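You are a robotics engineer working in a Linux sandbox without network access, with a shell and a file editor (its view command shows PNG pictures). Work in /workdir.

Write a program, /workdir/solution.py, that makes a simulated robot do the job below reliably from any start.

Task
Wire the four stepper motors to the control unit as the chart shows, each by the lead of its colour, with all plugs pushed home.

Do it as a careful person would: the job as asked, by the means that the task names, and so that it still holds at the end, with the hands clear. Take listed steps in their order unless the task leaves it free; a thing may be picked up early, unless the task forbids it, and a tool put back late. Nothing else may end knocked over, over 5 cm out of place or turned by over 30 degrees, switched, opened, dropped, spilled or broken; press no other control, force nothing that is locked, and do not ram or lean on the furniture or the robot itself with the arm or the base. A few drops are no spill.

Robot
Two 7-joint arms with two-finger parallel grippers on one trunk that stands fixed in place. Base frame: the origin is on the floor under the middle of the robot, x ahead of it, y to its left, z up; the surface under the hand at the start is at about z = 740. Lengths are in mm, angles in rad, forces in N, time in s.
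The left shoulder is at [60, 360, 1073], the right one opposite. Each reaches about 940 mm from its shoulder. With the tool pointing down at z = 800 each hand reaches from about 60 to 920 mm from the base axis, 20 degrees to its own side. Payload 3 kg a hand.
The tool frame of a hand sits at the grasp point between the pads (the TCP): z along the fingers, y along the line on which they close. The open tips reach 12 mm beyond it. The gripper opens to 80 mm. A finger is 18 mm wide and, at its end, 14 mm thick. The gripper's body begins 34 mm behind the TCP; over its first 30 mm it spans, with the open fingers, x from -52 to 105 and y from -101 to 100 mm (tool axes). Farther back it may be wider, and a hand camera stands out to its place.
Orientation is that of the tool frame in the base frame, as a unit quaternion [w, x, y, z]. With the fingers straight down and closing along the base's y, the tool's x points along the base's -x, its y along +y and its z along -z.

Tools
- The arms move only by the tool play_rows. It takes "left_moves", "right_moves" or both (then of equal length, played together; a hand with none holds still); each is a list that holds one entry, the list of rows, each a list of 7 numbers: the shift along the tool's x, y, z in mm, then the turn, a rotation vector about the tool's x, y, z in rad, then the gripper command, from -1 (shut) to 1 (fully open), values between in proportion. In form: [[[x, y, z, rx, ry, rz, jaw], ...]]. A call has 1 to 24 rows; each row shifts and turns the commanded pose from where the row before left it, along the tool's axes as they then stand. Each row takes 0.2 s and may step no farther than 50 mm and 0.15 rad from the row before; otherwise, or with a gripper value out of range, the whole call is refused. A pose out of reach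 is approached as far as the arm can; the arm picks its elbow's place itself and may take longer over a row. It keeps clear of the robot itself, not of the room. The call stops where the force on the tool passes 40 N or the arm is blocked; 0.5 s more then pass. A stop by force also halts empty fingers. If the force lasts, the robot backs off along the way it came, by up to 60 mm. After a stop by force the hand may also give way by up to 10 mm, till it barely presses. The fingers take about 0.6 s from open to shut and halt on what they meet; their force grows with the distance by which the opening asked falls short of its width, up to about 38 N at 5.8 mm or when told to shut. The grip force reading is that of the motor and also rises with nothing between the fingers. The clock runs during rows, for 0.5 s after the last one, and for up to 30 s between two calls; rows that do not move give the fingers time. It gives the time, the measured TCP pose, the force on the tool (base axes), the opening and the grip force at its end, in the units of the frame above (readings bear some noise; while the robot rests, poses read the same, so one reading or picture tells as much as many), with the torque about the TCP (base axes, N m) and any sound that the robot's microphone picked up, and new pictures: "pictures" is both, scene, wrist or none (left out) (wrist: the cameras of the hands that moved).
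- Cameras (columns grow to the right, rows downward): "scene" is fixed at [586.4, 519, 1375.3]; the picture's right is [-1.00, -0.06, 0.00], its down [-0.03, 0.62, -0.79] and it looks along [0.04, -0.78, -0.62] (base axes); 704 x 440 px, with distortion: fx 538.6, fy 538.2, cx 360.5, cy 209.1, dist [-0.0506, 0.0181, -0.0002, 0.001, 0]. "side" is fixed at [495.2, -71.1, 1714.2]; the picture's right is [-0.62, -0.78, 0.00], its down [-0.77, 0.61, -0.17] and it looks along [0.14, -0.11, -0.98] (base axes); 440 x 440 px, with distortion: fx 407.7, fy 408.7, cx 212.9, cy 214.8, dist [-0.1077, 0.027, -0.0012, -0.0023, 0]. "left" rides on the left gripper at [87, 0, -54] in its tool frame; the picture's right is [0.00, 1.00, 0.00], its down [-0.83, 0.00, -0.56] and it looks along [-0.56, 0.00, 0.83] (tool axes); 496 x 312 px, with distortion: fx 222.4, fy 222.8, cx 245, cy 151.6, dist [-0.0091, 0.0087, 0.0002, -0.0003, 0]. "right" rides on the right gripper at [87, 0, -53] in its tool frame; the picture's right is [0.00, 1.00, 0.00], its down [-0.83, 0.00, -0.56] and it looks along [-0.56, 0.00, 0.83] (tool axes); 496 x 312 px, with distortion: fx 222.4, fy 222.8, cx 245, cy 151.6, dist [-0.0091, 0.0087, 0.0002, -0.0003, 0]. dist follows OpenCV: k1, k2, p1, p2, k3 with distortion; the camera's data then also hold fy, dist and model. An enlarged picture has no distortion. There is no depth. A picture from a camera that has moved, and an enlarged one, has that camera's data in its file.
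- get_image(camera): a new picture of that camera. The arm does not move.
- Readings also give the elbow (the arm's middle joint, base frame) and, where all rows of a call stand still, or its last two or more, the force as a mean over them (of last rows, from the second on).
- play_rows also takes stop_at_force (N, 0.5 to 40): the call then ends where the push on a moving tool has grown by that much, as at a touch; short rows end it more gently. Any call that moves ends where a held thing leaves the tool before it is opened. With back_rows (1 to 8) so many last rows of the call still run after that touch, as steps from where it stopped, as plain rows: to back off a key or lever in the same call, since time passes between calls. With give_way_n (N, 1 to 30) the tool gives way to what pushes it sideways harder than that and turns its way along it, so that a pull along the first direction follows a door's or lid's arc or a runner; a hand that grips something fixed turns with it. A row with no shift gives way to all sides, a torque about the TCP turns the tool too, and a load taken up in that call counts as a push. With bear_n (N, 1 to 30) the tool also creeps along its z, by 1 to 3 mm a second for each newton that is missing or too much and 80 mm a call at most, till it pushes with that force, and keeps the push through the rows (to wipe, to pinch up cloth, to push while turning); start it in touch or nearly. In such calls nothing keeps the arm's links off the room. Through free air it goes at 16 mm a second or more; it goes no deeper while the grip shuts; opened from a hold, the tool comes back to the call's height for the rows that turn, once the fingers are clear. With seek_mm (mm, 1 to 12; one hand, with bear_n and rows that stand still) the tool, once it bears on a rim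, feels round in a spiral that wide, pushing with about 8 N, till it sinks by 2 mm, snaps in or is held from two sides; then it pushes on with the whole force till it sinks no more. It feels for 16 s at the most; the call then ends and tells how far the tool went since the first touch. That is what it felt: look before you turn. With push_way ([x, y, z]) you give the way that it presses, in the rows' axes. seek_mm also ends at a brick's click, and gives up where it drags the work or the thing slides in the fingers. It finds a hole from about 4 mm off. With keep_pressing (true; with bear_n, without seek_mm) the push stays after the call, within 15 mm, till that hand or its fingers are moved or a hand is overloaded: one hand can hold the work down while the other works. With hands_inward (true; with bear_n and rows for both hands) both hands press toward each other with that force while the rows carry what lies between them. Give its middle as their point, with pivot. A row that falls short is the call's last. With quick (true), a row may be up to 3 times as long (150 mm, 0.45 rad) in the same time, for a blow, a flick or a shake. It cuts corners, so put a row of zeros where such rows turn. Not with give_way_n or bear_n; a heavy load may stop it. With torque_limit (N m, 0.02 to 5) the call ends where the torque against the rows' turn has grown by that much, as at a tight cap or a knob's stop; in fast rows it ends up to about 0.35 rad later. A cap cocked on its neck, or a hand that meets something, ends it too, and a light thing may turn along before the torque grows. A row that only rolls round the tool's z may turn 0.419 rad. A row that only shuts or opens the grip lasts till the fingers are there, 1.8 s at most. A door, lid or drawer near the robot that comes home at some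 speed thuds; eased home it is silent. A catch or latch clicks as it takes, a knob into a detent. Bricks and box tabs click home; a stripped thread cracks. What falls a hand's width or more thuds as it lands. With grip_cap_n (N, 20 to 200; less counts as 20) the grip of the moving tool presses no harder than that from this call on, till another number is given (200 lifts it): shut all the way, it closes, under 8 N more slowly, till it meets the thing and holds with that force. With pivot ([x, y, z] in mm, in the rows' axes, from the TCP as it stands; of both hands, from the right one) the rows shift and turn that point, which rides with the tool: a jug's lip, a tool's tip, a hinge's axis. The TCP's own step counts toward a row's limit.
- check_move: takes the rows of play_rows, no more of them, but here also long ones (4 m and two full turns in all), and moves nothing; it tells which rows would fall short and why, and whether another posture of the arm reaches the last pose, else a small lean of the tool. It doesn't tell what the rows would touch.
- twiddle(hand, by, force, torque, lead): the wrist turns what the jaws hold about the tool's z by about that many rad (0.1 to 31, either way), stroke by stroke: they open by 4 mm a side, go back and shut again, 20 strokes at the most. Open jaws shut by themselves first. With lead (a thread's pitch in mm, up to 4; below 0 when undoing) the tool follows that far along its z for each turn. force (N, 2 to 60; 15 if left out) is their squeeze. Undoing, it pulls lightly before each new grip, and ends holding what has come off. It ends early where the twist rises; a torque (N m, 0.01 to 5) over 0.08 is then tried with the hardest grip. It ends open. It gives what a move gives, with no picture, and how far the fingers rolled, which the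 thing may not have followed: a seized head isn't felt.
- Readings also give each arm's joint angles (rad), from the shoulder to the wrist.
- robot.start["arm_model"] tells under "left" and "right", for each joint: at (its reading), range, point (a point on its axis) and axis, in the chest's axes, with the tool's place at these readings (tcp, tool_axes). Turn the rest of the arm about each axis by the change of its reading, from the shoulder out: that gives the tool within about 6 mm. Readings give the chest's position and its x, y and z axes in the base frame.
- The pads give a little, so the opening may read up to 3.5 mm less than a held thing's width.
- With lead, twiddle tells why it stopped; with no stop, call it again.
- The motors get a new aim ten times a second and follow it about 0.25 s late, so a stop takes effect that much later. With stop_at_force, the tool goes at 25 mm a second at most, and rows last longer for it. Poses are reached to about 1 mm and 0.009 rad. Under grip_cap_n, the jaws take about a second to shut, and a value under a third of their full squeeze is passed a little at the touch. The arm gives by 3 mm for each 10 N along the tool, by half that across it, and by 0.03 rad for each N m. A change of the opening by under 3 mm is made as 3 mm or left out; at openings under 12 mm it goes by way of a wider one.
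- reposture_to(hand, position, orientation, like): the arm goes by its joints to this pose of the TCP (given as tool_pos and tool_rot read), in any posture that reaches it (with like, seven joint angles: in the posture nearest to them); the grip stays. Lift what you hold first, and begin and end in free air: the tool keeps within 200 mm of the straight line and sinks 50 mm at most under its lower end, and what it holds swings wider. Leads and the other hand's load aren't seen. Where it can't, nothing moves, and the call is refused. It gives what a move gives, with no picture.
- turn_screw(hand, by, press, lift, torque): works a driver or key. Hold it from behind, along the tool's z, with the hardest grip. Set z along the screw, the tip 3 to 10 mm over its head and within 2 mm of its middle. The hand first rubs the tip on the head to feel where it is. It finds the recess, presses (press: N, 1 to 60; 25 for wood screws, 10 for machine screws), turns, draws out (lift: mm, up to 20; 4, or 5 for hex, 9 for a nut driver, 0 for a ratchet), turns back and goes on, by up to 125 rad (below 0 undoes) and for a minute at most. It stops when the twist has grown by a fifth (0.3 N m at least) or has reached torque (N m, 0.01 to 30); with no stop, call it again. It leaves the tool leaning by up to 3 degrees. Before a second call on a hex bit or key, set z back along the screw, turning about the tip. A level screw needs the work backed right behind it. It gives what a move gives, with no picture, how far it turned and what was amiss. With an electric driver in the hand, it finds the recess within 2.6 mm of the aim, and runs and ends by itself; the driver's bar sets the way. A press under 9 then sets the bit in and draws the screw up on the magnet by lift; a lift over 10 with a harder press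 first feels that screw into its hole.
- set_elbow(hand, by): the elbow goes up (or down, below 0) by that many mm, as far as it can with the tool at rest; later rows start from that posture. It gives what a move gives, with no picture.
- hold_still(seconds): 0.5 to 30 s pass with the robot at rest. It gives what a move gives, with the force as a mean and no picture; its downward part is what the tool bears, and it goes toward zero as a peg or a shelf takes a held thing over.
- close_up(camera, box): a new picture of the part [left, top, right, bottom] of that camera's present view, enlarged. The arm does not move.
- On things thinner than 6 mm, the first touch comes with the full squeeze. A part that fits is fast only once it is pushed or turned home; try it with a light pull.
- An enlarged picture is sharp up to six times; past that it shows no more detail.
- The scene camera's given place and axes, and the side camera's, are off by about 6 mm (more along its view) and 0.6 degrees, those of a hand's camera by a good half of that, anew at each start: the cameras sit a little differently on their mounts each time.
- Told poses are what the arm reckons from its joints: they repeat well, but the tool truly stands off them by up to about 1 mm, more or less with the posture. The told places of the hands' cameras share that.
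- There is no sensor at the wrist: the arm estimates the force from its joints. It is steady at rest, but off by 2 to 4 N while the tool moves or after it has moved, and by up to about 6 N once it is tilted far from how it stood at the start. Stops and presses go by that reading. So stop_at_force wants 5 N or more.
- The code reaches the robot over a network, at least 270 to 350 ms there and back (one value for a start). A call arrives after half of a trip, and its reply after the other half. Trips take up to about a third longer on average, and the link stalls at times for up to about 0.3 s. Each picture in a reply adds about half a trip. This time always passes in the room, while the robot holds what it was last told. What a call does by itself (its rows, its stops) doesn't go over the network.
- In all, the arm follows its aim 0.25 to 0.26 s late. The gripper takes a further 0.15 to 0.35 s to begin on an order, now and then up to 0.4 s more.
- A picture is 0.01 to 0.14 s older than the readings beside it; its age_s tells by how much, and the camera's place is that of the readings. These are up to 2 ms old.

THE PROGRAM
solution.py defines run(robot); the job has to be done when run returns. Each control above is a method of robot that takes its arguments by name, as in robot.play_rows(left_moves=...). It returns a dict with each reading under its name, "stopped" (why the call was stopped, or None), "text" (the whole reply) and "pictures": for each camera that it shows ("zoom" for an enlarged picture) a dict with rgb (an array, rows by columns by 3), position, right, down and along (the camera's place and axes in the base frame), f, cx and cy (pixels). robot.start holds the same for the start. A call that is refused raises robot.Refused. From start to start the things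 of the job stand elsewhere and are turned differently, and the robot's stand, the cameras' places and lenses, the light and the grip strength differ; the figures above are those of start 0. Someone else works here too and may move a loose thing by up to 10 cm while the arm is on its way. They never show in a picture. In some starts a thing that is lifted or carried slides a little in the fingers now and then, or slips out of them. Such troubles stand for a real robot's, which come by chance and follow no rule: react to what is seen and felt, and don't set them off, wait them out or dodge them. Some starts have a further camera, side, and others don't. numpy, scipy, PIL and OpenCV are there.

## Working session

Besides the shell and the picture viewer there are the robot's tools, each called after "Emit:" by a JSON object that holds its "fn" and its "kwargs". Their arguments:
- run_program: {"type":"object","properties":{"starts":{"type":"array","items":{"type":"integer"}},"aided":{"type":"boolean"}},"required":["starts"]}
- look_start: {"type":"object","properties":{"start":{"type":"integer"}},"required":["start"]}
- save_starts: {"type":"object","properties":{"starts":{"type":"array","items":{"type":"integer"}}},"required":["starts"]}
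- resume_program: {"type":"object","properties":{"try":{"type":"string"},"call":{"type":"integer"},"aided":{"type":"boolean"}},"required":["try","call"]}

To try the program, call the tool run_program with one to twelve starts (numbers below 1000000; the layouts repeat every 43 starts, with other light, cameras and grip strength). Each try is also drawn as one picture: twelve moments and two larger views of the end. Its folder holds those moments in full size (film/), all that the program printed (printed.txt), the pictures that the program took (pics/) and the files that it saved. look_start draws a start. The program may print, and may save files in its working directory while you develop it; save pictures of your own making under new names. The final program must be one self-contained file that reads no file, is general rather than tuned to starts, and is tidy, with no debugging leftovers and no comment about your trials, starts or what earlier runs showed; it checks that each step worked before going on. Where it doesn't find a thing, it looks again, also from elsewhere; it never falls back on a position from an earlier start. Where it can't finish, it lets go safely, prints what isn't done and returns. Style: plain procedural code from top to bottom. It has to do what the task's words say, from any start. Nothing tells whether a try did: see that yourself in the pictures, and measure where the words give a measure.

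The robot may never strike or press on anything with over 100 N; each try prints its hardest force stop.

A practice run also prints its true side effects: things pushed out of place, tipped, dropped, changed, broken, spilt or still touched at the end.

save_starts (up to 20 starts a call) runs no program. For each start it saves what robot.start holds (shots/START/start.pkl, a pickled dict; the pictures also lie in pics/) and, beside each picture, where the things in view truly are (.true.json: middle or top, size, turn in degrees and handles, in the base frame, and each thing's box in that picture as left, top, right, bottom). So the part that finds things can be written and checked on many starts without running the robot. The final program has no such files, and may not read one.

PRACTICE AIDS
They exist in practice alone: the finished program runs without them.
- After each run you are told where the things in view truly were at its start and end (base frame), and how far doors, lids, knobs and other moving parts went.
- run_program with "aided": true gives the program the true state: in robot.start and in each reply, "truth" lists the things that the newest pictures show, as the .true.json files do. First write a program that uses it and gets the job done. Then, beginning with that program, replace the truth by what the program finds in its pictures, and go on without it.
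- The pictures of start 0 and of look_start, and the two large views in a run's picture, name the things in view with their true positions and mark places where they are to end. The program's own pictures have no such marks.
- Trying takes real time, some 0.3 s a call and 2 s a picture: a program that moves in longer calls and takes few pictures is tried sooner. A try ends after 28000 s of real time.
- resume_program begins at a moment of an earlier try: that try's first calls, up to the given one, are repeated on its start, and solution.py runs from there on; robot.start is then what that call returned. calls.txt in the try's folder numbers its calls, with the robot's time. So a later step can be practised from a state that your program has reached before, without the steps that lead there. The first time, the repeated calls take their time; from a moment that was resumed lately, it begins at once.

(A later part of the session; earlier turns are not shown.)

View /workdir/tmp/a.png

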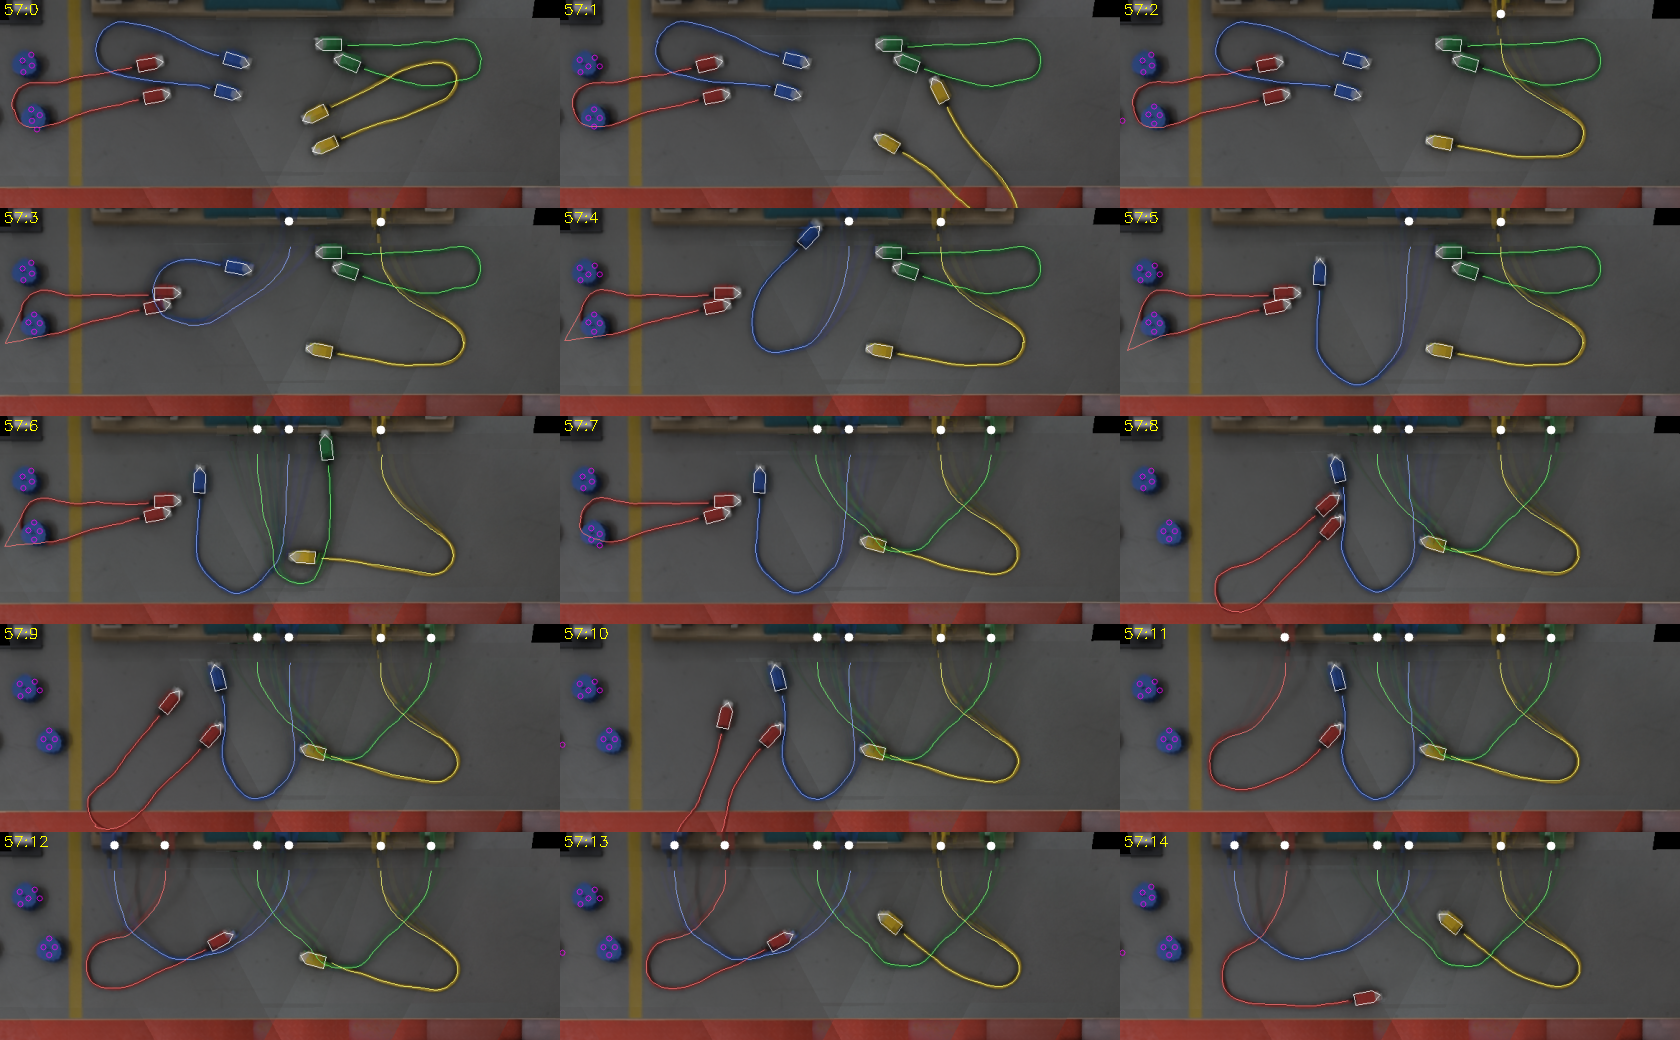

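```bash
cd /workdir; ls; wc -l src/*; cat dev_v3.py
```

```text
__pycache__
build.sh
col.py
dev.py
dev_chart.py
dev_dangle.py
dev_e.py
dev_haul.py
dev_ins.py
dev_survey.py
dev_v1.py
dev_v2.py
dev_v3.py
dims.py
ed.py
fing.py
geo.py
lg.py
lib.py
main.py
mk.py
mont.py
mont2.py
pics
pushes.py
rod.py
rod2.py
rod3.py
runs
shots
show.py
solution.py
src
src_v1
src_v2
src_v3
src_v4
start0
t1.py
t2.py
t3.py
t4.py
t5.py
t6.py
t7.py
t8.py
t9.py
tall.py
tc.py
th.py
th2.py
tm.py
tmp
tr.py
tr2.py
tr3.py
ts.py
zooms.py
   43 src/1_head.py
  126 src/2_geometry.py
  166 src/3_fitting.py
  183 src/4_robot.py
   74 src/5a_chart.py
  278 src/5b_survey.py
  114 src/6a_grasp.py
  204 src/6b_drag.py
   77 src/6c_plan.py
  265 src/7_handling.py
   10 src/8_log.py
 1540 total
PRE=[]
def run(robot):
    if PRE: robot.start['pictures']={h:robot.get_image(camera=h)['pictures'][h] for h in HANDS}
    job=new_job(robot); Y={v:float(k) for k,v in NAME.items()}
    if PRE:
        for h in HANDS: withdraw(job,h)
    find_cameras_and_rig(job); read_wiring(job); job.pop('dbg',0)
    for s in PRE: job['plugged'][Y[s]]={'colour':[c for c in LEADS if Y[s] in job['wiring'][c]][0],'hand':'left','depth':None}
    for n in range(32):
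        scene=survey(job); dump(job,'s%02d'%n,scene)
        log('==',n,'t',job['readings']['t'],*[NAME[s] for s in job['plugged']])
        step=choose_step(job,scene)
        if step is None: log('NO STEP'); break
        log('DO','drag' if 'path' in step else 'plug',step['colour'],NAME.get(step.get('socket'),'HAUL'),step['hand'],round(step['cost'],1),step.get('log',''))
        clear_for(job,step['hand'])
        if 'path' in step: drag_clear(job,scene,step)
        else: plug_in(job,scene,step)
        job['tried'].append(step['tool'][0])
        if len(job['plugged'])==8: check_seated(job)
        if len(job['plugged'])==8: break
    scene=survey(job); dump(job,'s%02d'%(n+1),scene)
    print(n+1,*[NAME[s] for s in job['plugged']])
```

```bash
cd /workdir; cat src/1_head.py src/2_geometry.py src/3_fitting.py
```

```text
"""Wire four stepper motors to a control unit, one coloured lead each.

Lengths are in mm. A pose is a pair (position, rotation matrix) in the base frame.
Rig axes: the origin is on the table under the middle of the control unit's face, x goes into the
sockets, y to the robot's left, z up. Plug axes: the origin is where the nose leaves the body,
x goes along the nose, y across the wide side. A socket goes by its y in rig axes.
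"""
import contextlib
import itertools

import cv2
import numpy as np
from scipy import ndimage
from scipy.optimize import linear_sum_assignment
from scipy.spatial.transform import Rotation

HANDS = ("left", "right")
SIDE = {"left": 1, "right": -1}
SHOULDER = {hand: np.array([60., 360. * SIDE[hand], 1073.]) for hand in HANDS}
HUES = {"red": 2, "green": 138, "blue": 221, "yellow": 47, "teal": 193}
CHROMA = {"red": (1, -.5, -.5), "green": (-.5, 1, -.5), "blue": (-.5, -.5, 1), "yellow": (.5, .5, -1),
          "teal": (-1, .5, .5)}
LEADS = ("red", "green", "blue", "yellow")
UP = np.array([0., 0., 1.])
FINGERS_DOWN = np.diag([-1., 1., -1.])

TABLE_Z = 740.
PORTS = (66., 22., -22., -66.)
MOTORS = (220., 150., -150., -220.)
SOCKET_Z = 40.
RIM_SIZE, RIM_WIDTH = (13.65, 9.85), .7
UNIT_BOX = ((0., -97., 11.), (60.5, 97., 67.5))
BODY_BOX = ((-26., -8., -6.5), (0., 8., 6.5))
NOSE_LENGTH = 10.1
TAIL_END = (-35., 0., 0.)
CABLE_STEP, CABLE_STEPS = 6., 64

CLOSE_HEIGHT, CLEAR_HEIGHT = 80., 130.
SIGHTING_OFFSETS = ((-24, 0, -7), (-28, 0, -11), (-22, 0, -7), (-26, 0, -13), (-24, 0, -9))
SURVEY_STOPS = (((-170, 90, 200, -6), (-170, -90, 200, -6), (-75, 0, 175, -18)),
                ((-230, -130, 150, 10), (-230, 0, 150, 10), (-230, 130, 150, 10)))


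# ---------------------------------------------------------------- geometry

def turn(axis, degrees):
    return Rotation.from_euler(axis, degrees, degrees=True).as_matrix()


def hand_rotation(yaw, tilt=0., roll=0.):
    """Fingers down, with the camera looking along yaw; a positive tilt points the fingers forward."""
    return turn("z", yaw) @ turn("x", roll) @ turn("y", -tilt) @ FINGERS_DOWN


def heading(direction):
    return np.degrees(np.arctan2(direction[1], direction[0]))


def wrap(degrees):
    return (degrees + 180) % 360 - 180


def angle_between(first, second):
    return np.degrees(Rotation.from_matrix(first.T @ second).magnitude())


def to_base(pose, points):
    return pose[0] + np.asarray(points, float) @ pose[1].T


def to_local(pose, points):
    return (np.asarray(points, float) - pose[0]) @ pose[1]


def compose(first, second):
    return to_base(first, second[0]), first[1] @ second[1]


def inverse(pose):
    return -pose[1].T @ pose[0], pose[1].T


def distances(points, others):
    """For each point, how far the nearest of the others is."""
    return np.linalg.norm(np.reshape(points, (-1, 1, 3)) - np.reshape(others, (-1, 3)), axis=2).min(axis=1, initial=np.inf)


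def nearest(point, others):
    return distances(point, others)[0]


def resampled(line, count):
    """So many points, evenly spaced along a line of points."""
    along = np.r_[0, np.cumsum(np.linalg.norm(np.diff(line, axis=0), axis=1))]
    return np.column_stack([np.interp(np.linspace(0, along[-1], count), along, column) for column in line.T])


def lattice(*axes):
    return np.stack(np.meshgrid(*axes, indexing="ij"), -1).reshape(-1, len(axes)).astype(float)


def rounded_box(box, radius):
    """Points whose convex hull is a box with rounded edges."""
    low, high = np.array(box[0]) + radius, np.array(box[1]) - radius
    ways = lattice((0, 1), (0, 1), (0, 1))[1:]
    ways /= np.linalg.norm(ways, axis=1, keepdims=True)
    return np.vstack([np.where(signs > 0, high, low) + radius * ways * signs
                      for signs in lattice((-1, 1), (-1, 1), (-1, 1))])


BODY = rounded_box(BODY_BOX, 1.1)
NOSE = np.vstack([lattice((0, NOSE_LENGTH - 1.5), (-5.9, 5.9), (-4.07, 4.07)),
                  lattice((NOSE_LENGTH,), (-5., 5.), (-3.17, 3.17))])
TAIL = np.vstack([lattice((-26,), (-4, 4), (-4, 4)), lattice((-35,), (-3, 3), (-3, 3))])
UNIT = rounded_box(UNIT_BOX, 2.)


# ---------------------------------------------------------------- pictures

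def camera_pose(view):
    return np.asarray(view["position"], float), np.column_stack([view["right"], view["down"], view["along"]])


def project(view, points):
    local = to_local(camera_pose(view), points)
    depth = np.maximum(local[..., 2], 1.)
    x, y = local[..., 0] / depth, local[..., 1] / depth
    if "dist" in view:
        k1, k2, p1, p2, k3 = view["dist"]
        r = np.minimum(x * x + y * y, 4.)
        gain = 1 + r * (k1 + r * (k2 + r * k3))
        x, y = (x * gain + 2 * p1 * x * y + p2 * (r + 2 * x * x),
                y * gain + 2 * p2 * x * y + p1 * (r + 2 * y * y))
    return np.stack([view["cx"] + view["f"] * x, view["cy"] + view.get("fy", view["f"]) * y], -1)


def pixels_per_mm(view, point):
    return view["f"] / max((point - view["position"]) @ view["along"], 1.)


def in_picture(view, pixels, margin=0.):
    height, width = view["rgb"].shape[:2]
    return np.all((pixels >= margin) & (pixels <= np.array([width, height]) - 1 - margin), axis=-1)


def sample(image, pixels):
    return ndimage.map_coordinates(image, [pixels[..., 1], pixels[..., 0]], order=1, mode="nearest")


def table_grey(view):
    """The colour of the table, taken as the median of the picture's unsaturated middle tones."""
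    pixels = view["rgb"][:view["rgb"].shape[0] * 2 // 3:2, ::2].reshape(-1, 3).astype(float)
    plain = pixels[(np.ptp(pixels, axis=1) < .3 * pixels.max(axis=1)) & (pixels.max(axis=1) > 30)]
    return np.median(plain, axis=0) if len(plain) else np.full(3, 90.)


def balanced(view):
    """The picture with the table's grey as one."""
    return (view["rgb"] / view["grey"]).astype(np.float32)


def colour_masks(view):
    hue, saturation, value = cv2.split(cv2.cvtColor(cv2.GaussianBlur(balanced(view), (0, 0), .6), cv2.COLOR_RGB2HSV))
    masks = {name: (abs(wrap(hue - centre)) < (20 if name == "green" else 11)) & (value > .3)
             & (saturation > {"yellow": .58, "red": .42}.get(name, .36)) for name, centre in HUES.items()}
    masks["white"] = (saturation < .25) & (value > 1.3)
    return masks


# ---------------------------------------------------------------- fitting shapes to edges

def outline(view, pose, shape, spacing):
    """Points of a convex shape that lie on its outline in a picture, their normals there, and the outline."""
    pixels = project(view, to_base(pose, shape))
    hull = cv2.convexHull(pixels.astype(np.float32), returnPoints=False)[:, 0]
    points, normals = [np.zeros((0, 3))], [np.zeros((0, 2))]
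    for a, b in zip(hull, np.roll(hull, -1)):
        side = pixels[b] - pixels[a]
        length = np.linalg.norm(side)
        count = min(int(length / spacing), 40)
        if count:
            normal = np.array([side[1], -side[0]]) / length
            points.append(shape[a] + np.outer((np.arange(count) + .5) / count, shape[b] - shape[a]))
            normals.append(np.tile(normal * np.sign(normal @ (pixels[a] - pixels.mean(axis=0))), (count, 1)))
    return np.vstack(points), np.vstack(normals), pixels[hull].astype(np.float32)


def depth_inside(polygon, pixels):
    return np.array([cv2.pointPolygonTest(polygon, (float(u), float(v)), True) for u, v in pixels])


def slopes(image, pixels, normals, reach):
    """How fast the image rises along each normal, in steps of a quarter pixel, and those steps."""
    steps = np.arange(-round(4 * reach), round(4 * reach) + 1) / 4
    line = pixels[:, None] + steps[:, None] * normals[:, None]
    tangents = (normals @ [[0, 1], [-1, 0]])[:, None]
    profile = np.mean([sample(image, line + k * tangents) for k in (-1.5, -.5, .5, 1.5)], axis=0)
    return 4 * ndimage.gaussian_filter1d(profile, 2.5, axis=1, order=1, mode="nearest"), steps


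def matches(view, points, pixels, normals, response, steps, least):
    """For each point, the pixel along its normal where the response peaks, and whether that is an edge."""
    peak = (response * (1 - .3 * (steps / steps[-1]) ** 2)).argmax(axis=1)
    found = (response[np.arange(len(peak)), peak] > least) & (peak > 0) & (peak < len(steps) - 1)
    return view, points, normals, pixels + steps[peak, None] * normals, found


def falling_edges(view, pose, points, normals, image, reach, least):
    pixels = project(view, to_base(pose, points))
    seen = in_picture(view, pixels, 2)
    rise, steps = slopes(image, pixels[seen], normals[seen], max(2., reach * pixels_per_mm(view, pose[0])))
    return matches(view, points[seen], pixels[seen], normals[seen], -rise, steps, least)


def plug_edges(view, pose, reach, colour):
    """Edge matches for a plug's coloured body and for its white nose."""
    image = balanced(view)
    spacing = max(2., .7 * pixels_per_mm(view, pose[0]))
    body, nose, tail = (outline(view, pose, shape, spacing) for shape in (BODY, NOSE, TAIL))
    eye = to_local(pose, view["position"])[0]
    covers = ([nose[2]] if eye > 0 else [tail[2]] if eye < -26 else []), [body[2]]
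    found = []
    for (points, normals, _), polygons, channel in zip((body, nose), covers, (image @ CHROMA[colour], image.min(axis=2))):
        free = np.ones(len(points), bool)
        for polygon in polygons:
            free &= depth_inside(polygon, project(view, to_base(pose, points))) < -.6 * spacing
        found.append(falling_edges(view, pose, points[free], normals[free], channel, reach, .035))
    return found


def unit_edges(view, pose, reach):
    points, normals, _ = outline(view, pose, UNIT, 3.)
    return [falling_edges(view, pose, points, normals, balanced(view) @ CHROMA["teal"], reach, .03)]


def rim_outline(view, pose):
    """Points on the middle line of a socket's rim, side by side, and their normals in the picture."""
    half = np.array([0, *RIM_SIZE]) / 2
    outward = np.repeat([[0, 1, 0], [0, -1, 0], [0, 0, 1], [0, 0, -1]], 12, axis=0)
    along = np.cross(outward, [1, 0, 0])
    points = (outward + along * np.tile(np.linspace(-.8, .8, 12), 4)[:, None]) * half
    pixels = project(view, to_base(pose, points))
    normals = (project(view, to_base(pose, points + along)) - pixels) @ [[0, 1], [-1, 0]]
    normals *= np.sign(np.sum(normals * (pixels - pixels.mean(axis=0)), axis=1, keepdims=True))
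    return points, pixels, normals / np.linalg.norm(normals, axis=1, keepdims=True)


def rim_edges(view, pose, reach, white_face):
    """Edge matches for a socket's grey rim, between the dark hole and the face around it."""
    points, pixels, normals = rim_outline(view, pose)
    scale = pixels_per_mm(view, pose[0])
    image = np.log(balanced(view)[..., 0] + .15)
    inner, steps = slopes(image, pixels - normals * scale * RIM_WIDTH / 2, normals, reach * scale)
    outer, _ = slopes(image, pixels + normals * scale * RIM_WIDTH / 2, normals, reach * scale)
    response = np.sqrt(np.maximum(inner, 0) * np.maximum(outer if white_face else -outer, 0))
    return [matches(view, points, pixels, normals, response, steps, .04)]


def shifted(pose, change):
    return compose(pose, (change[:3], Rotation.from_rotvec(change[3:]).as_matrix()))


def misfit(pose, edges):
    return np.concatenate([np.sum((project(view, to_base(pose, points)) - pixels) * normals, axis=1)
                           for view, points, normals, pixels, _ in edges])


def fit_pose(guess, spread, find_edges, reaches, noise=.4):
    """Move a shape from its guessed pose till it fits the edges that are found within shrinking reaches.

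    spread is how far the guess may be off, in mm and degrees, along and about the shape's axes. Returns
    the pose and, for each set of edges, the share of its points that fit.
    """
    stiffness = 1 / np.concatenate([spread[:3], np.radians(spread[3:])]) ** 2
    nudges = np.diag([1e-2] * 3 + [1e-3] * 3)
    change = np.zeros(6)
    for reach in reaches:
        edges = find_edges(shifted(guess, change), reach)
        found = np.concatenate([edge[4] for edge in edges])
        wide = max(noise, .3 * reach * pixels_per_mm(edges[0][0], guess[0]))
        for scale in np.geomspace(wide, max(noise, wide / 4), 4):
            errors = misfit(shifted(guess, change), edges)
            jacobian = np.column_stack([(misfit(shifted(guess, change + nudge), edges) - errors) / nudge.sum()
                                        for nudge in nudges])
            weights = found / (scale ** 2 + errors ** 2) / 4
            change -= np.linalg.solve(jacobian.T @ (jacobian * weights[:, None]) + np.diag(stiffness),
                                      jacobian.T @ (errors * weights) + stiffness * change)
    pose = shifted(guess, change)
    return pose, [np.sum(edge[4] & (abs(misfit(pose, [edge])) < 2.5 * noise)) / max(len(edge[4]), 1) for edge in edges]


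def camera_error(view, opening):
    """How far a hand's camera sits off its told place, in tool axes, from where it sees the pads' borders."""
    steps = np.linspace(0, 1, 10)[:, None]
    borders = [np.array(start) + steps * np.subtract(end, start) + [0, opening / 2, 0]
               for start, end in (((9, 9.4, 9), (9, 9.55, -3.7)), ((6.5, 8.3, -5.7), (-7, 8.3, -5.7)))]
    points = np.array([border * [1, side, 1] for border in borders for side in (-1, 1)])
    pixels = project(view, to_base(view["tool"], points))
    normals = (pixels[:, -1] - pixels[:, 0]) @ [[0, 1], [-1, 0]]
    normals *= np.sign(normals[:, :1]) * [[1], [-1], [1], [-1]] / np.linalg.norm(normals, axis=1, keepdims=True)
    points, normals = points.reshape(-1, 3), np.repeat(normals, len(steps), axis=0)
    darkness = -np.log(view["rgb"].mean(axis=2) + 15)
    errors = lattice(*[np.arange(-11, 11.1, .75)] * 3)
    pixels = project(view, to_base(view["tool"], points - errors[:, None]))
    contrast = np.minimum(sample(darkness, pixels + 1.5 * normals) - sample(darkness, pixels - 1.5 * normals), .7)
    guess = shifted(view["tool"], np.r_[-errors[contrast.mean(axis=1).argmax()], 0, 0, 0])
    pose, (share,) = fit_pose(guess, (3, 3, 3, .01, .01, .01),
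                              lambda at, reach: [falling_edges(view, at, points, -normals, darkness, reach, .03)], (1.5, 1))
    return -to_local(view["tool"], pose[0]) if share > .7 else None


def find_rig(views):
    """The rig's pose, from the outline of the teal control unit, or None."""
    inside = lattice((8, 54), np.linspace(-90, 90, 7), (67,)), lattice((0,), np.linspace(-88, 88, 5), (19,))
    around = np.vstack([lattice((72,), np.linspace(-90, 90, 5), (67,)), lattice((-8,), np.linspace(-90, 90, 5), (7,)),
                        lattice((15, 45), (-115, 115), (67,))])
    points = np.vstack([*inside, around])
    signs = np.r_[np.ones(len(points) - len(around)), -np.ones(len(around))]
    places = lattice(np.arange(620, 940, 6), np.arange(-350, 300, 6), (TABLE_Z,))
    masks = [cv2.GaussianBlur(colour_masks(view)["teal"].astype(np.float32), (0, 0), 2) for view in views]
    best = 0., None
    for yaw in range(-24, 25, 4):
        spots = places[:, None] + points @ turn("z", yaw).T
        scores = sum(sample(mask, project(view, spots)) for view, mask in zip(views, masks)) @ signs
        if scores.max() > best[0]:
            best = scores.max(), (places[scores.argmax()], turn("z", yaw))
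    return None if best[1] is None else refit_rig(views, best[1], (9, 6, 4, 3, 2))


def refit_rig(views, guess, reaches):
    pose, shares = fit_pose(guess, (10, 10, 1, .01, .01, 4), lambda at, reach: [
        edge for view in views for edge in unit_edges(view, at, reach)], reaches, noise=.8)
    return pose if max(shares) > .6 else None
```

```bash
cd /workdir; cat src/4_robot.py src/5a_chart.py src/8_log.py
```

```text
# ---------------------------------------------------------------- moving and looking

def tool_pose(job, hand):
    w, x, y, z = job["readings"][hand + "_tool_rot"]
    return np.array(job["readings"][hand + "_tool_pos"], float), Rotation.from_quat([x, y, z, w]).as_matrix()


def opening(job, hand):
    return job["readings"][hand + "_grip_width"]


def force(job, hand):
    return np.array(job["readings"][hand + "_contact_force"], float)


def steps_needed(start, goal, speed):
    return int(max(np.linalg.norm(goal[0] - start[0]) / (speed * .2), angle_between(start[1], goal[1]) / 7.5)) + 1


def rows_between(start, goal, count, jaw):
    step = Rotation.from_matrix(start[1].T @ goal[1]).as_rotvec() / count
    shift = start[1].T @ (goal[0] - start[0]) / count
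    return [[*Rotation.from_rotvec(-k * step).apply(shift).tolist(), *step.tolist(), jaw] for k in range(count)]


def still_rows(job, hand, count):
    return [[0., 0., 0., 0., 0., 0., job["jaw"][hand]]] * count


def play(job, rows, **options):
    """Play rows for one hand or both. Returns whether they ran to their end."""
    for first in range(0, len(next(iter(rows.values()))), 24):
        reply = job["robot"].play_rows(**{hand + "_moves": [part[first:first + 24]] for hand, part in rows.items()},
                                       **options)
        job["readings"] = reply
        if reply["stopped"]:
            if 'changed' not in reply['stopped'] and 'sank' not in reply['stopped']: log('  STOP',reply['t'],reply['stopped'],[(h,reply[h+'_joint angles'],reply[h+'_tool_pos']) for h in rows])
            return False
    return True


def move(job, paths, speed=170., settle=0, **options):
    """Take each hand through its list of poses, all hands in step. Returns whether nothing stopped them."""
    rows = {hand: [] for hand in paths}
    starts = {hand: tool_pose(job, hand) for hand in paths}
    for poses in zip(*paths.values()):
        goals = dict(zip(paths, poses))
        count = max(steps_needed(starts[hand], goals[hand], speed) for hand in paths)
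        for hand in paths:
            rows[hand] += rows_between(starts[hand], goals[hand], count, job["jaw"][hand])
        starts = goals
    return play(job, {hand: part + still_rows(job, hand, settle) for hand, part in rows.items()}, **options)


def aim_jaws(job, hand, width):
    """Set the opening that the next rows of this hand will ask for."""
    job["jaw"][hand] = width / 40. - 1


def set_jaws(job, hand, width):
    aim_jaws(job, hand, width)
    play(job, {hand: still_rows(job, hand, 2)})


def raised(pose, height):
    """The same pose, at least so high over the table."""
    return np.array([*pose[0][:2], max(pose[0][2], TABLE_Z + height)]), pose[1]


def turning_path(hand, start, goal):
    """Poses from start to goal that turn the hand the way round that its wrist allows."""
    yaws = [wrap(heading(pose[1][:, 1]) - 90 + 70 * SIDE[hand]) for pose in (start, goal)]
    if abs(yaws[1] - yaws[0]) < 150:
        return [goal]
    return [((start[0] + goal[0]) / 2, hand_rotation(np.mean(yaws) - 70 * SIDE[hand])), goal]


def wrist_offset(hand, tool):
    return to_base(tool, [0, 0, -207]) - SHOULDER[hand]


def elbow_swing(job, hand):
    """How far the elbow is out of the upright plane through shoulder and wrist."""
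    across = np.cross(UP, wrist_offset(hand, tool_pose(job, hand)))
    return abs(across @ (job["readings"][hand + "_elbow"] - SHOULDER[hand])) / np.linalg.norm(across)


def raise_elbow(job, hand):
    """Bring back an elbow that has swung aside; high over the table, if need be, by a new posture of the arm."""
    with contextlib.suppress(job["robot"].Refused):
        if elbow_swing(job, hand) > 40:
            job["readings"] = job["robot"].set_elbow(hand=hand, by=200)
        tool = tool_pose(job, hand)
        if elbow_swing(job, hand) > 70 and tool[0][2] > TABLE_Z + 160:
            log('  REPOSTURE',hand,round(elbow_swing(job, hand)),job['readings'][hand+'_joint angles'])
            bearing, yaw = np.radians([heading(wrist_offset(hand, tool)), heading(tool[1][:, 1]) - 90])
            like = [-SIDE[hand] * bearing, .3, 0., 2., 0., .9, SIDE[hand] * (yaw - bearing)]
            job["readings"] = job["robot"].reposture_to(hand=hand, position=tool[0].tolist(), like=like,
                                                        orientation=list(job["readings"][hand + "_tool_rot"]))
            log('  ->',round(elbow_swing(job, hand)),job['readings'][hand+'_joint angles'])


def travel(job, hand, goal, height, speed=170., settle=0):
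    """Go up to a height, across, and down to the goal. Returns whether nothing stopped the hand."""
    start = raised(tool_pose(job, hand), height)
    if not move(job, {hand: [start, *turning_path(hand, start, raised(goal, height))]}, speed):
        return False
    raise_elbow(job, hand)
    return move(job, {hand: [goal]}, speed / 2, settle)


def withdraw(job, hand):
    """Take a hand straight up out of the cables' reach and unwind its wrist; its next rows open it wide."""
    above = raised(tool_pose(job, hand), CLEAR_HEIGHT)
    if tool_pose(job, hand)[0][2] < above[0][2] - 5:
        move(job, {hand: [above, *turning_path(hand, above, (above[0], FINGERS_DOWN))[:-1]]}, speed=100.)
    aim_jaws(job, hand, 80)


def rest_pose(hand):
    return np.array([520., 420. * SIDE[hand] - 40, TABLE_Z + 250]), FINGERS_DOWN


def as_view(job, hand, picture):
    """A hand camera's picture with the tool's pose, the table's grey and the camera's true place."""
    view = dict(picture, tool=compose(camera_pose(picture), inverse(job["mount"][hand])), grey=job["grey"][hand])
    view["position"] = picture["position"] + view["tool"][1] @ job["camera_error"][hand]
    return view


def look_from(job, goals):
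    """Move both hands and take a picture with each."""
    move(job, {hand: [pose] for hand, pose in goals.items()}, speed=200., settle=1)
    views = []
    for hand in goals:
        raise_elbow(job, hand)
        picture = job["robot"].get_image(camera=hand)["pictures"][hand]
        job["grey"][hand] = table_grey(picture)
        views.append(as_view(job, hand, picture))
    return views


def look_closely(job, hand, points, margin):
    """An enlarged picture from a hand's camera that shows these points with a margin in mm."""
    view = dict(job["robot"].start["pictures"][hand])
    tool = tool_pose(job, hand)
    place, axes = compose(tool, job["mount"][hand])
    view.update(position=place + tool[1] @ job["camera_error"][hand], right=axes[:, 0], down=axes[:, 1], along=axes[:, 2])
    pixels = project(view, points)
    size = np.array(view["rgb"].shape[1::-1], float)
    span = np.ptp(pixels, axis=0) + 2 * margin * pixels_per_mm(view, np.mean(points, axis=0))
    span = size * np.clip(max(span / size), 1 / 6, .9)
    corner = np.clip((pixels.min(axis=0) + pixels.max(axis=0) - span) / 2, 0, size - span)
    reply = job["robot"].close_up(camera=hand, box=[*corner.tolist(), *(corner + span).tolist()])
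    return as_view(job, hand, reply["pictures"]["zoom"])


def new_job(robot):
    job = {"robot": robot, "readings": robot.start, "jaw": dict.fromkeys(HANDS, 1.), "mount": {}, "grey": {},
           "camera_error": {hand: np.zeros(3) for hand in HANDS}, "plugged": {}, "tried": []}
    for hand in HANDS:
        job["mount"][hand] = compose(inverse(tool_pose(job, hand)), camera_pose(robot.start["pictures"][hand]))
        job["grey"][hand] = table_grey(robot.start["pictures"][hand])
    return job


def find_cameras_and_rig(job):
    """Measure where the hands' cameras sit and where the rig stands. Returns whether that worked."""
    for ahead, aside in ((560, -50), (620, -130), (520, 30), (600, 80)):
        views = look_from(job, {hand: (np.array([ahead, aside + 170. * SIDE[hand], TABLE_Z + 250]), FINGERS_DOWN)
                                for hand in HANDS})
        errors = [camera_error(view, opening(job, hand)) for hand, view in zip(HANDS, views)]
        if any(error is None for error in errors):
            continue
        for hand, view, error in zip(HANDS, views, errors):
            job["camera_error"][hand] = job["camera_error"][hand] + error
            view["position"] = view["position"] + view["tool"][1] @ error
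        job["rig"] = find_rig(views)
        if job["rig"] is not None:
            return True
    return False


# ---------------------------------------------------------------- reading the chart

CHART_CORNER, CHART_LEAN, CHART_SIZE = (245., 340., 310.), 22., (290, 680)
CHART_STOPS = (("right", 0, 300, 42), ("left", 40, 320, 40), ("right", -90, 270, 46), ("left", 130, 270, 46))


def straightened(job, view, corner, lean, size, scale):
    """An upright picture of a plane that faces the robot, from its upper left corner in rig axes on."""
    steps = lattice(*(np.arange(length * scale) / scale for length in size))
    points = corner + steps @ [turn("y", lean) @ -UP, [0, -1, 0]]
    pixels = np.float32(project(view, to_base(job["rig"], points))).reshape(size[0] * scale, -1, 2)
    return {"rgb": cv2.remap(view["rgb"], pixels, None, cv2.INTER_LINEAR), "grey": view["grey"]}


def blobs(mask):
    """The left, top, width and height of each connected part of a mask."""
    return cv2.connectedComponentsWithStats(np.uint8(mask))[2][1:, :4]


def chart_row(chart, colour):
    """Pictures of the names at the two ends of this colour's bar, the motor's and the port's, or None."""
    mask = colour_masks(chart)[colour]
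    bars = [bar for bar in blobs(mask) if bar[2] > max(100, 3 * bar[3])]
    if len(bars) != 1:
        return None
    left, top, width, height = bars[0]
    names = []
    for end, before, after in ((left, 70, 4), (left + width - 1, 4, 90)):
        level = top + int(np.nonzero(mask[top:top + height, max(end - 8, 0):end + 9])[0].mean())
        window = chart["rgb"][max(level - 33, 0):level + 24, max(end - before, 0):end + after, 0]
        light = cv2.threshold(window, 0, 1, cv2.THRESH_OTSU)[1]
        glyphs = np.array([(x, y, x + w, y + h) for x, y, w, h in blobs(light)
                           if h > 15 and x * y > 0 and x + w < light.shape[1] and y + h < light.shape[0]])
        if not len(glyphs):
            return None
        (x, y), (right, bottom) = glyphs.min(axis=0)[:2], glyphs.max(axis=0)[2:]
        names.append(window[y - 1:bottom + 1, x - 1:right + 1])
    return names


def label_likeness(job, view, socket, name):
    """How well the label over a socket matches a name from the chart, up to 1."""
    label = straightened(job, view, (0. if socket in PORTS else 15., socket + 16, 72.), 0., (24, 32), 4)["rgb"][..., 0]
    label = label if socket in PORTS else 255 - label
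    return max(cv2.matchTemplate(label, cv2.resize(name, None, fx=stretch * height / len(name), fy=height / len(name)),
                                 cv2.TM_CCOEFF_NORMED).max()
               for height in range(38, 54, 2) for stretch in (.85, .92, 1., 1.08) if stretch * height * name.shape[1] < 125 * len(name))


def read_wiring(job):
    """Find each lead's motor and port from the chart and the rig's labels. Returns whether that worked."""
    scores = np.zeros((2, len(LEADS), len(LEADS)))
    for hand, y, height, tilt in CHART_STOPS:
        clear_for(job, hand)
        look_from(job, {hand: compose(job["rig"], (np.array([-190., y, height]), hand_rotation(0, tilt)))})
        view = look_closely(job, hand, to_base(job["rig"], lattice((180,), (-320, 320), (140,))), 0)
        chart = straightened(job, view, CHART_CORNER, CHART_LEAN, CHART_SIZE, 1)
        rows = [chart_row(chart, colour) for colour in LEADS]
        log('chart',hand,[row and [name.shape for name in row] for row in rows]); job.setdefault('dbg',[]).append(view)
        if None in rows:
            continue
        for side, sockets in enumerate((MOTORS, PORTS)):
            for first in (0, 2):
                view = look_closely(job, hand, to_base(job["rig"], lattice((8,), sockets[first:first + 2], (60,))), 30); job['dbg'].append(view)
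                scores[side, :, first:first + 2] += [[label_likeness(job, view, socket, row[side])
                                                      for socket in sockets[first:first + 2]] for row in rows]
        log(scores.round(2))
        motors, ports = (linear_sum_assignment(-part)[1] for part in scores)
        job["wiring"] = {colour: (MOTORS[i], PORTS[k]) for colour, i, k in zip(LEADS, motors, ports)}
        if np.array_equal(scores.argmax(axis=2), [motors, ports]) and scores.max(axis=2).min() > .7:
            break
    return "wiring" in job


import pickle,os
def log(*a):
    if os.path.exists('src'): print(*a)
    else: print(*a,file=open('log.txt','a'))
def show(job,pose):
    p=compose(inverse(job['rig']),pose); return '(%.0f %.0f %.0f|%.0f %.0f %.0f)'%(*p[0],*Rotation.from_matrix(p[1]).as_euler('ZYX',degrees=True))
def dump(job,name,sc): pickle.dump(({k:v for k,v in job.items() if k not in('robot','readings')},dict(sc,views=[{k:v for k,v in w.items() if k!='layers'} for w in sc['views']])),open(name+'.pkl','wb'))


NAME=dict(zip((220,150,-150,-220,66,22,-22,-66),'Z X E Y M1 M2 M3 M4'.split()))
```

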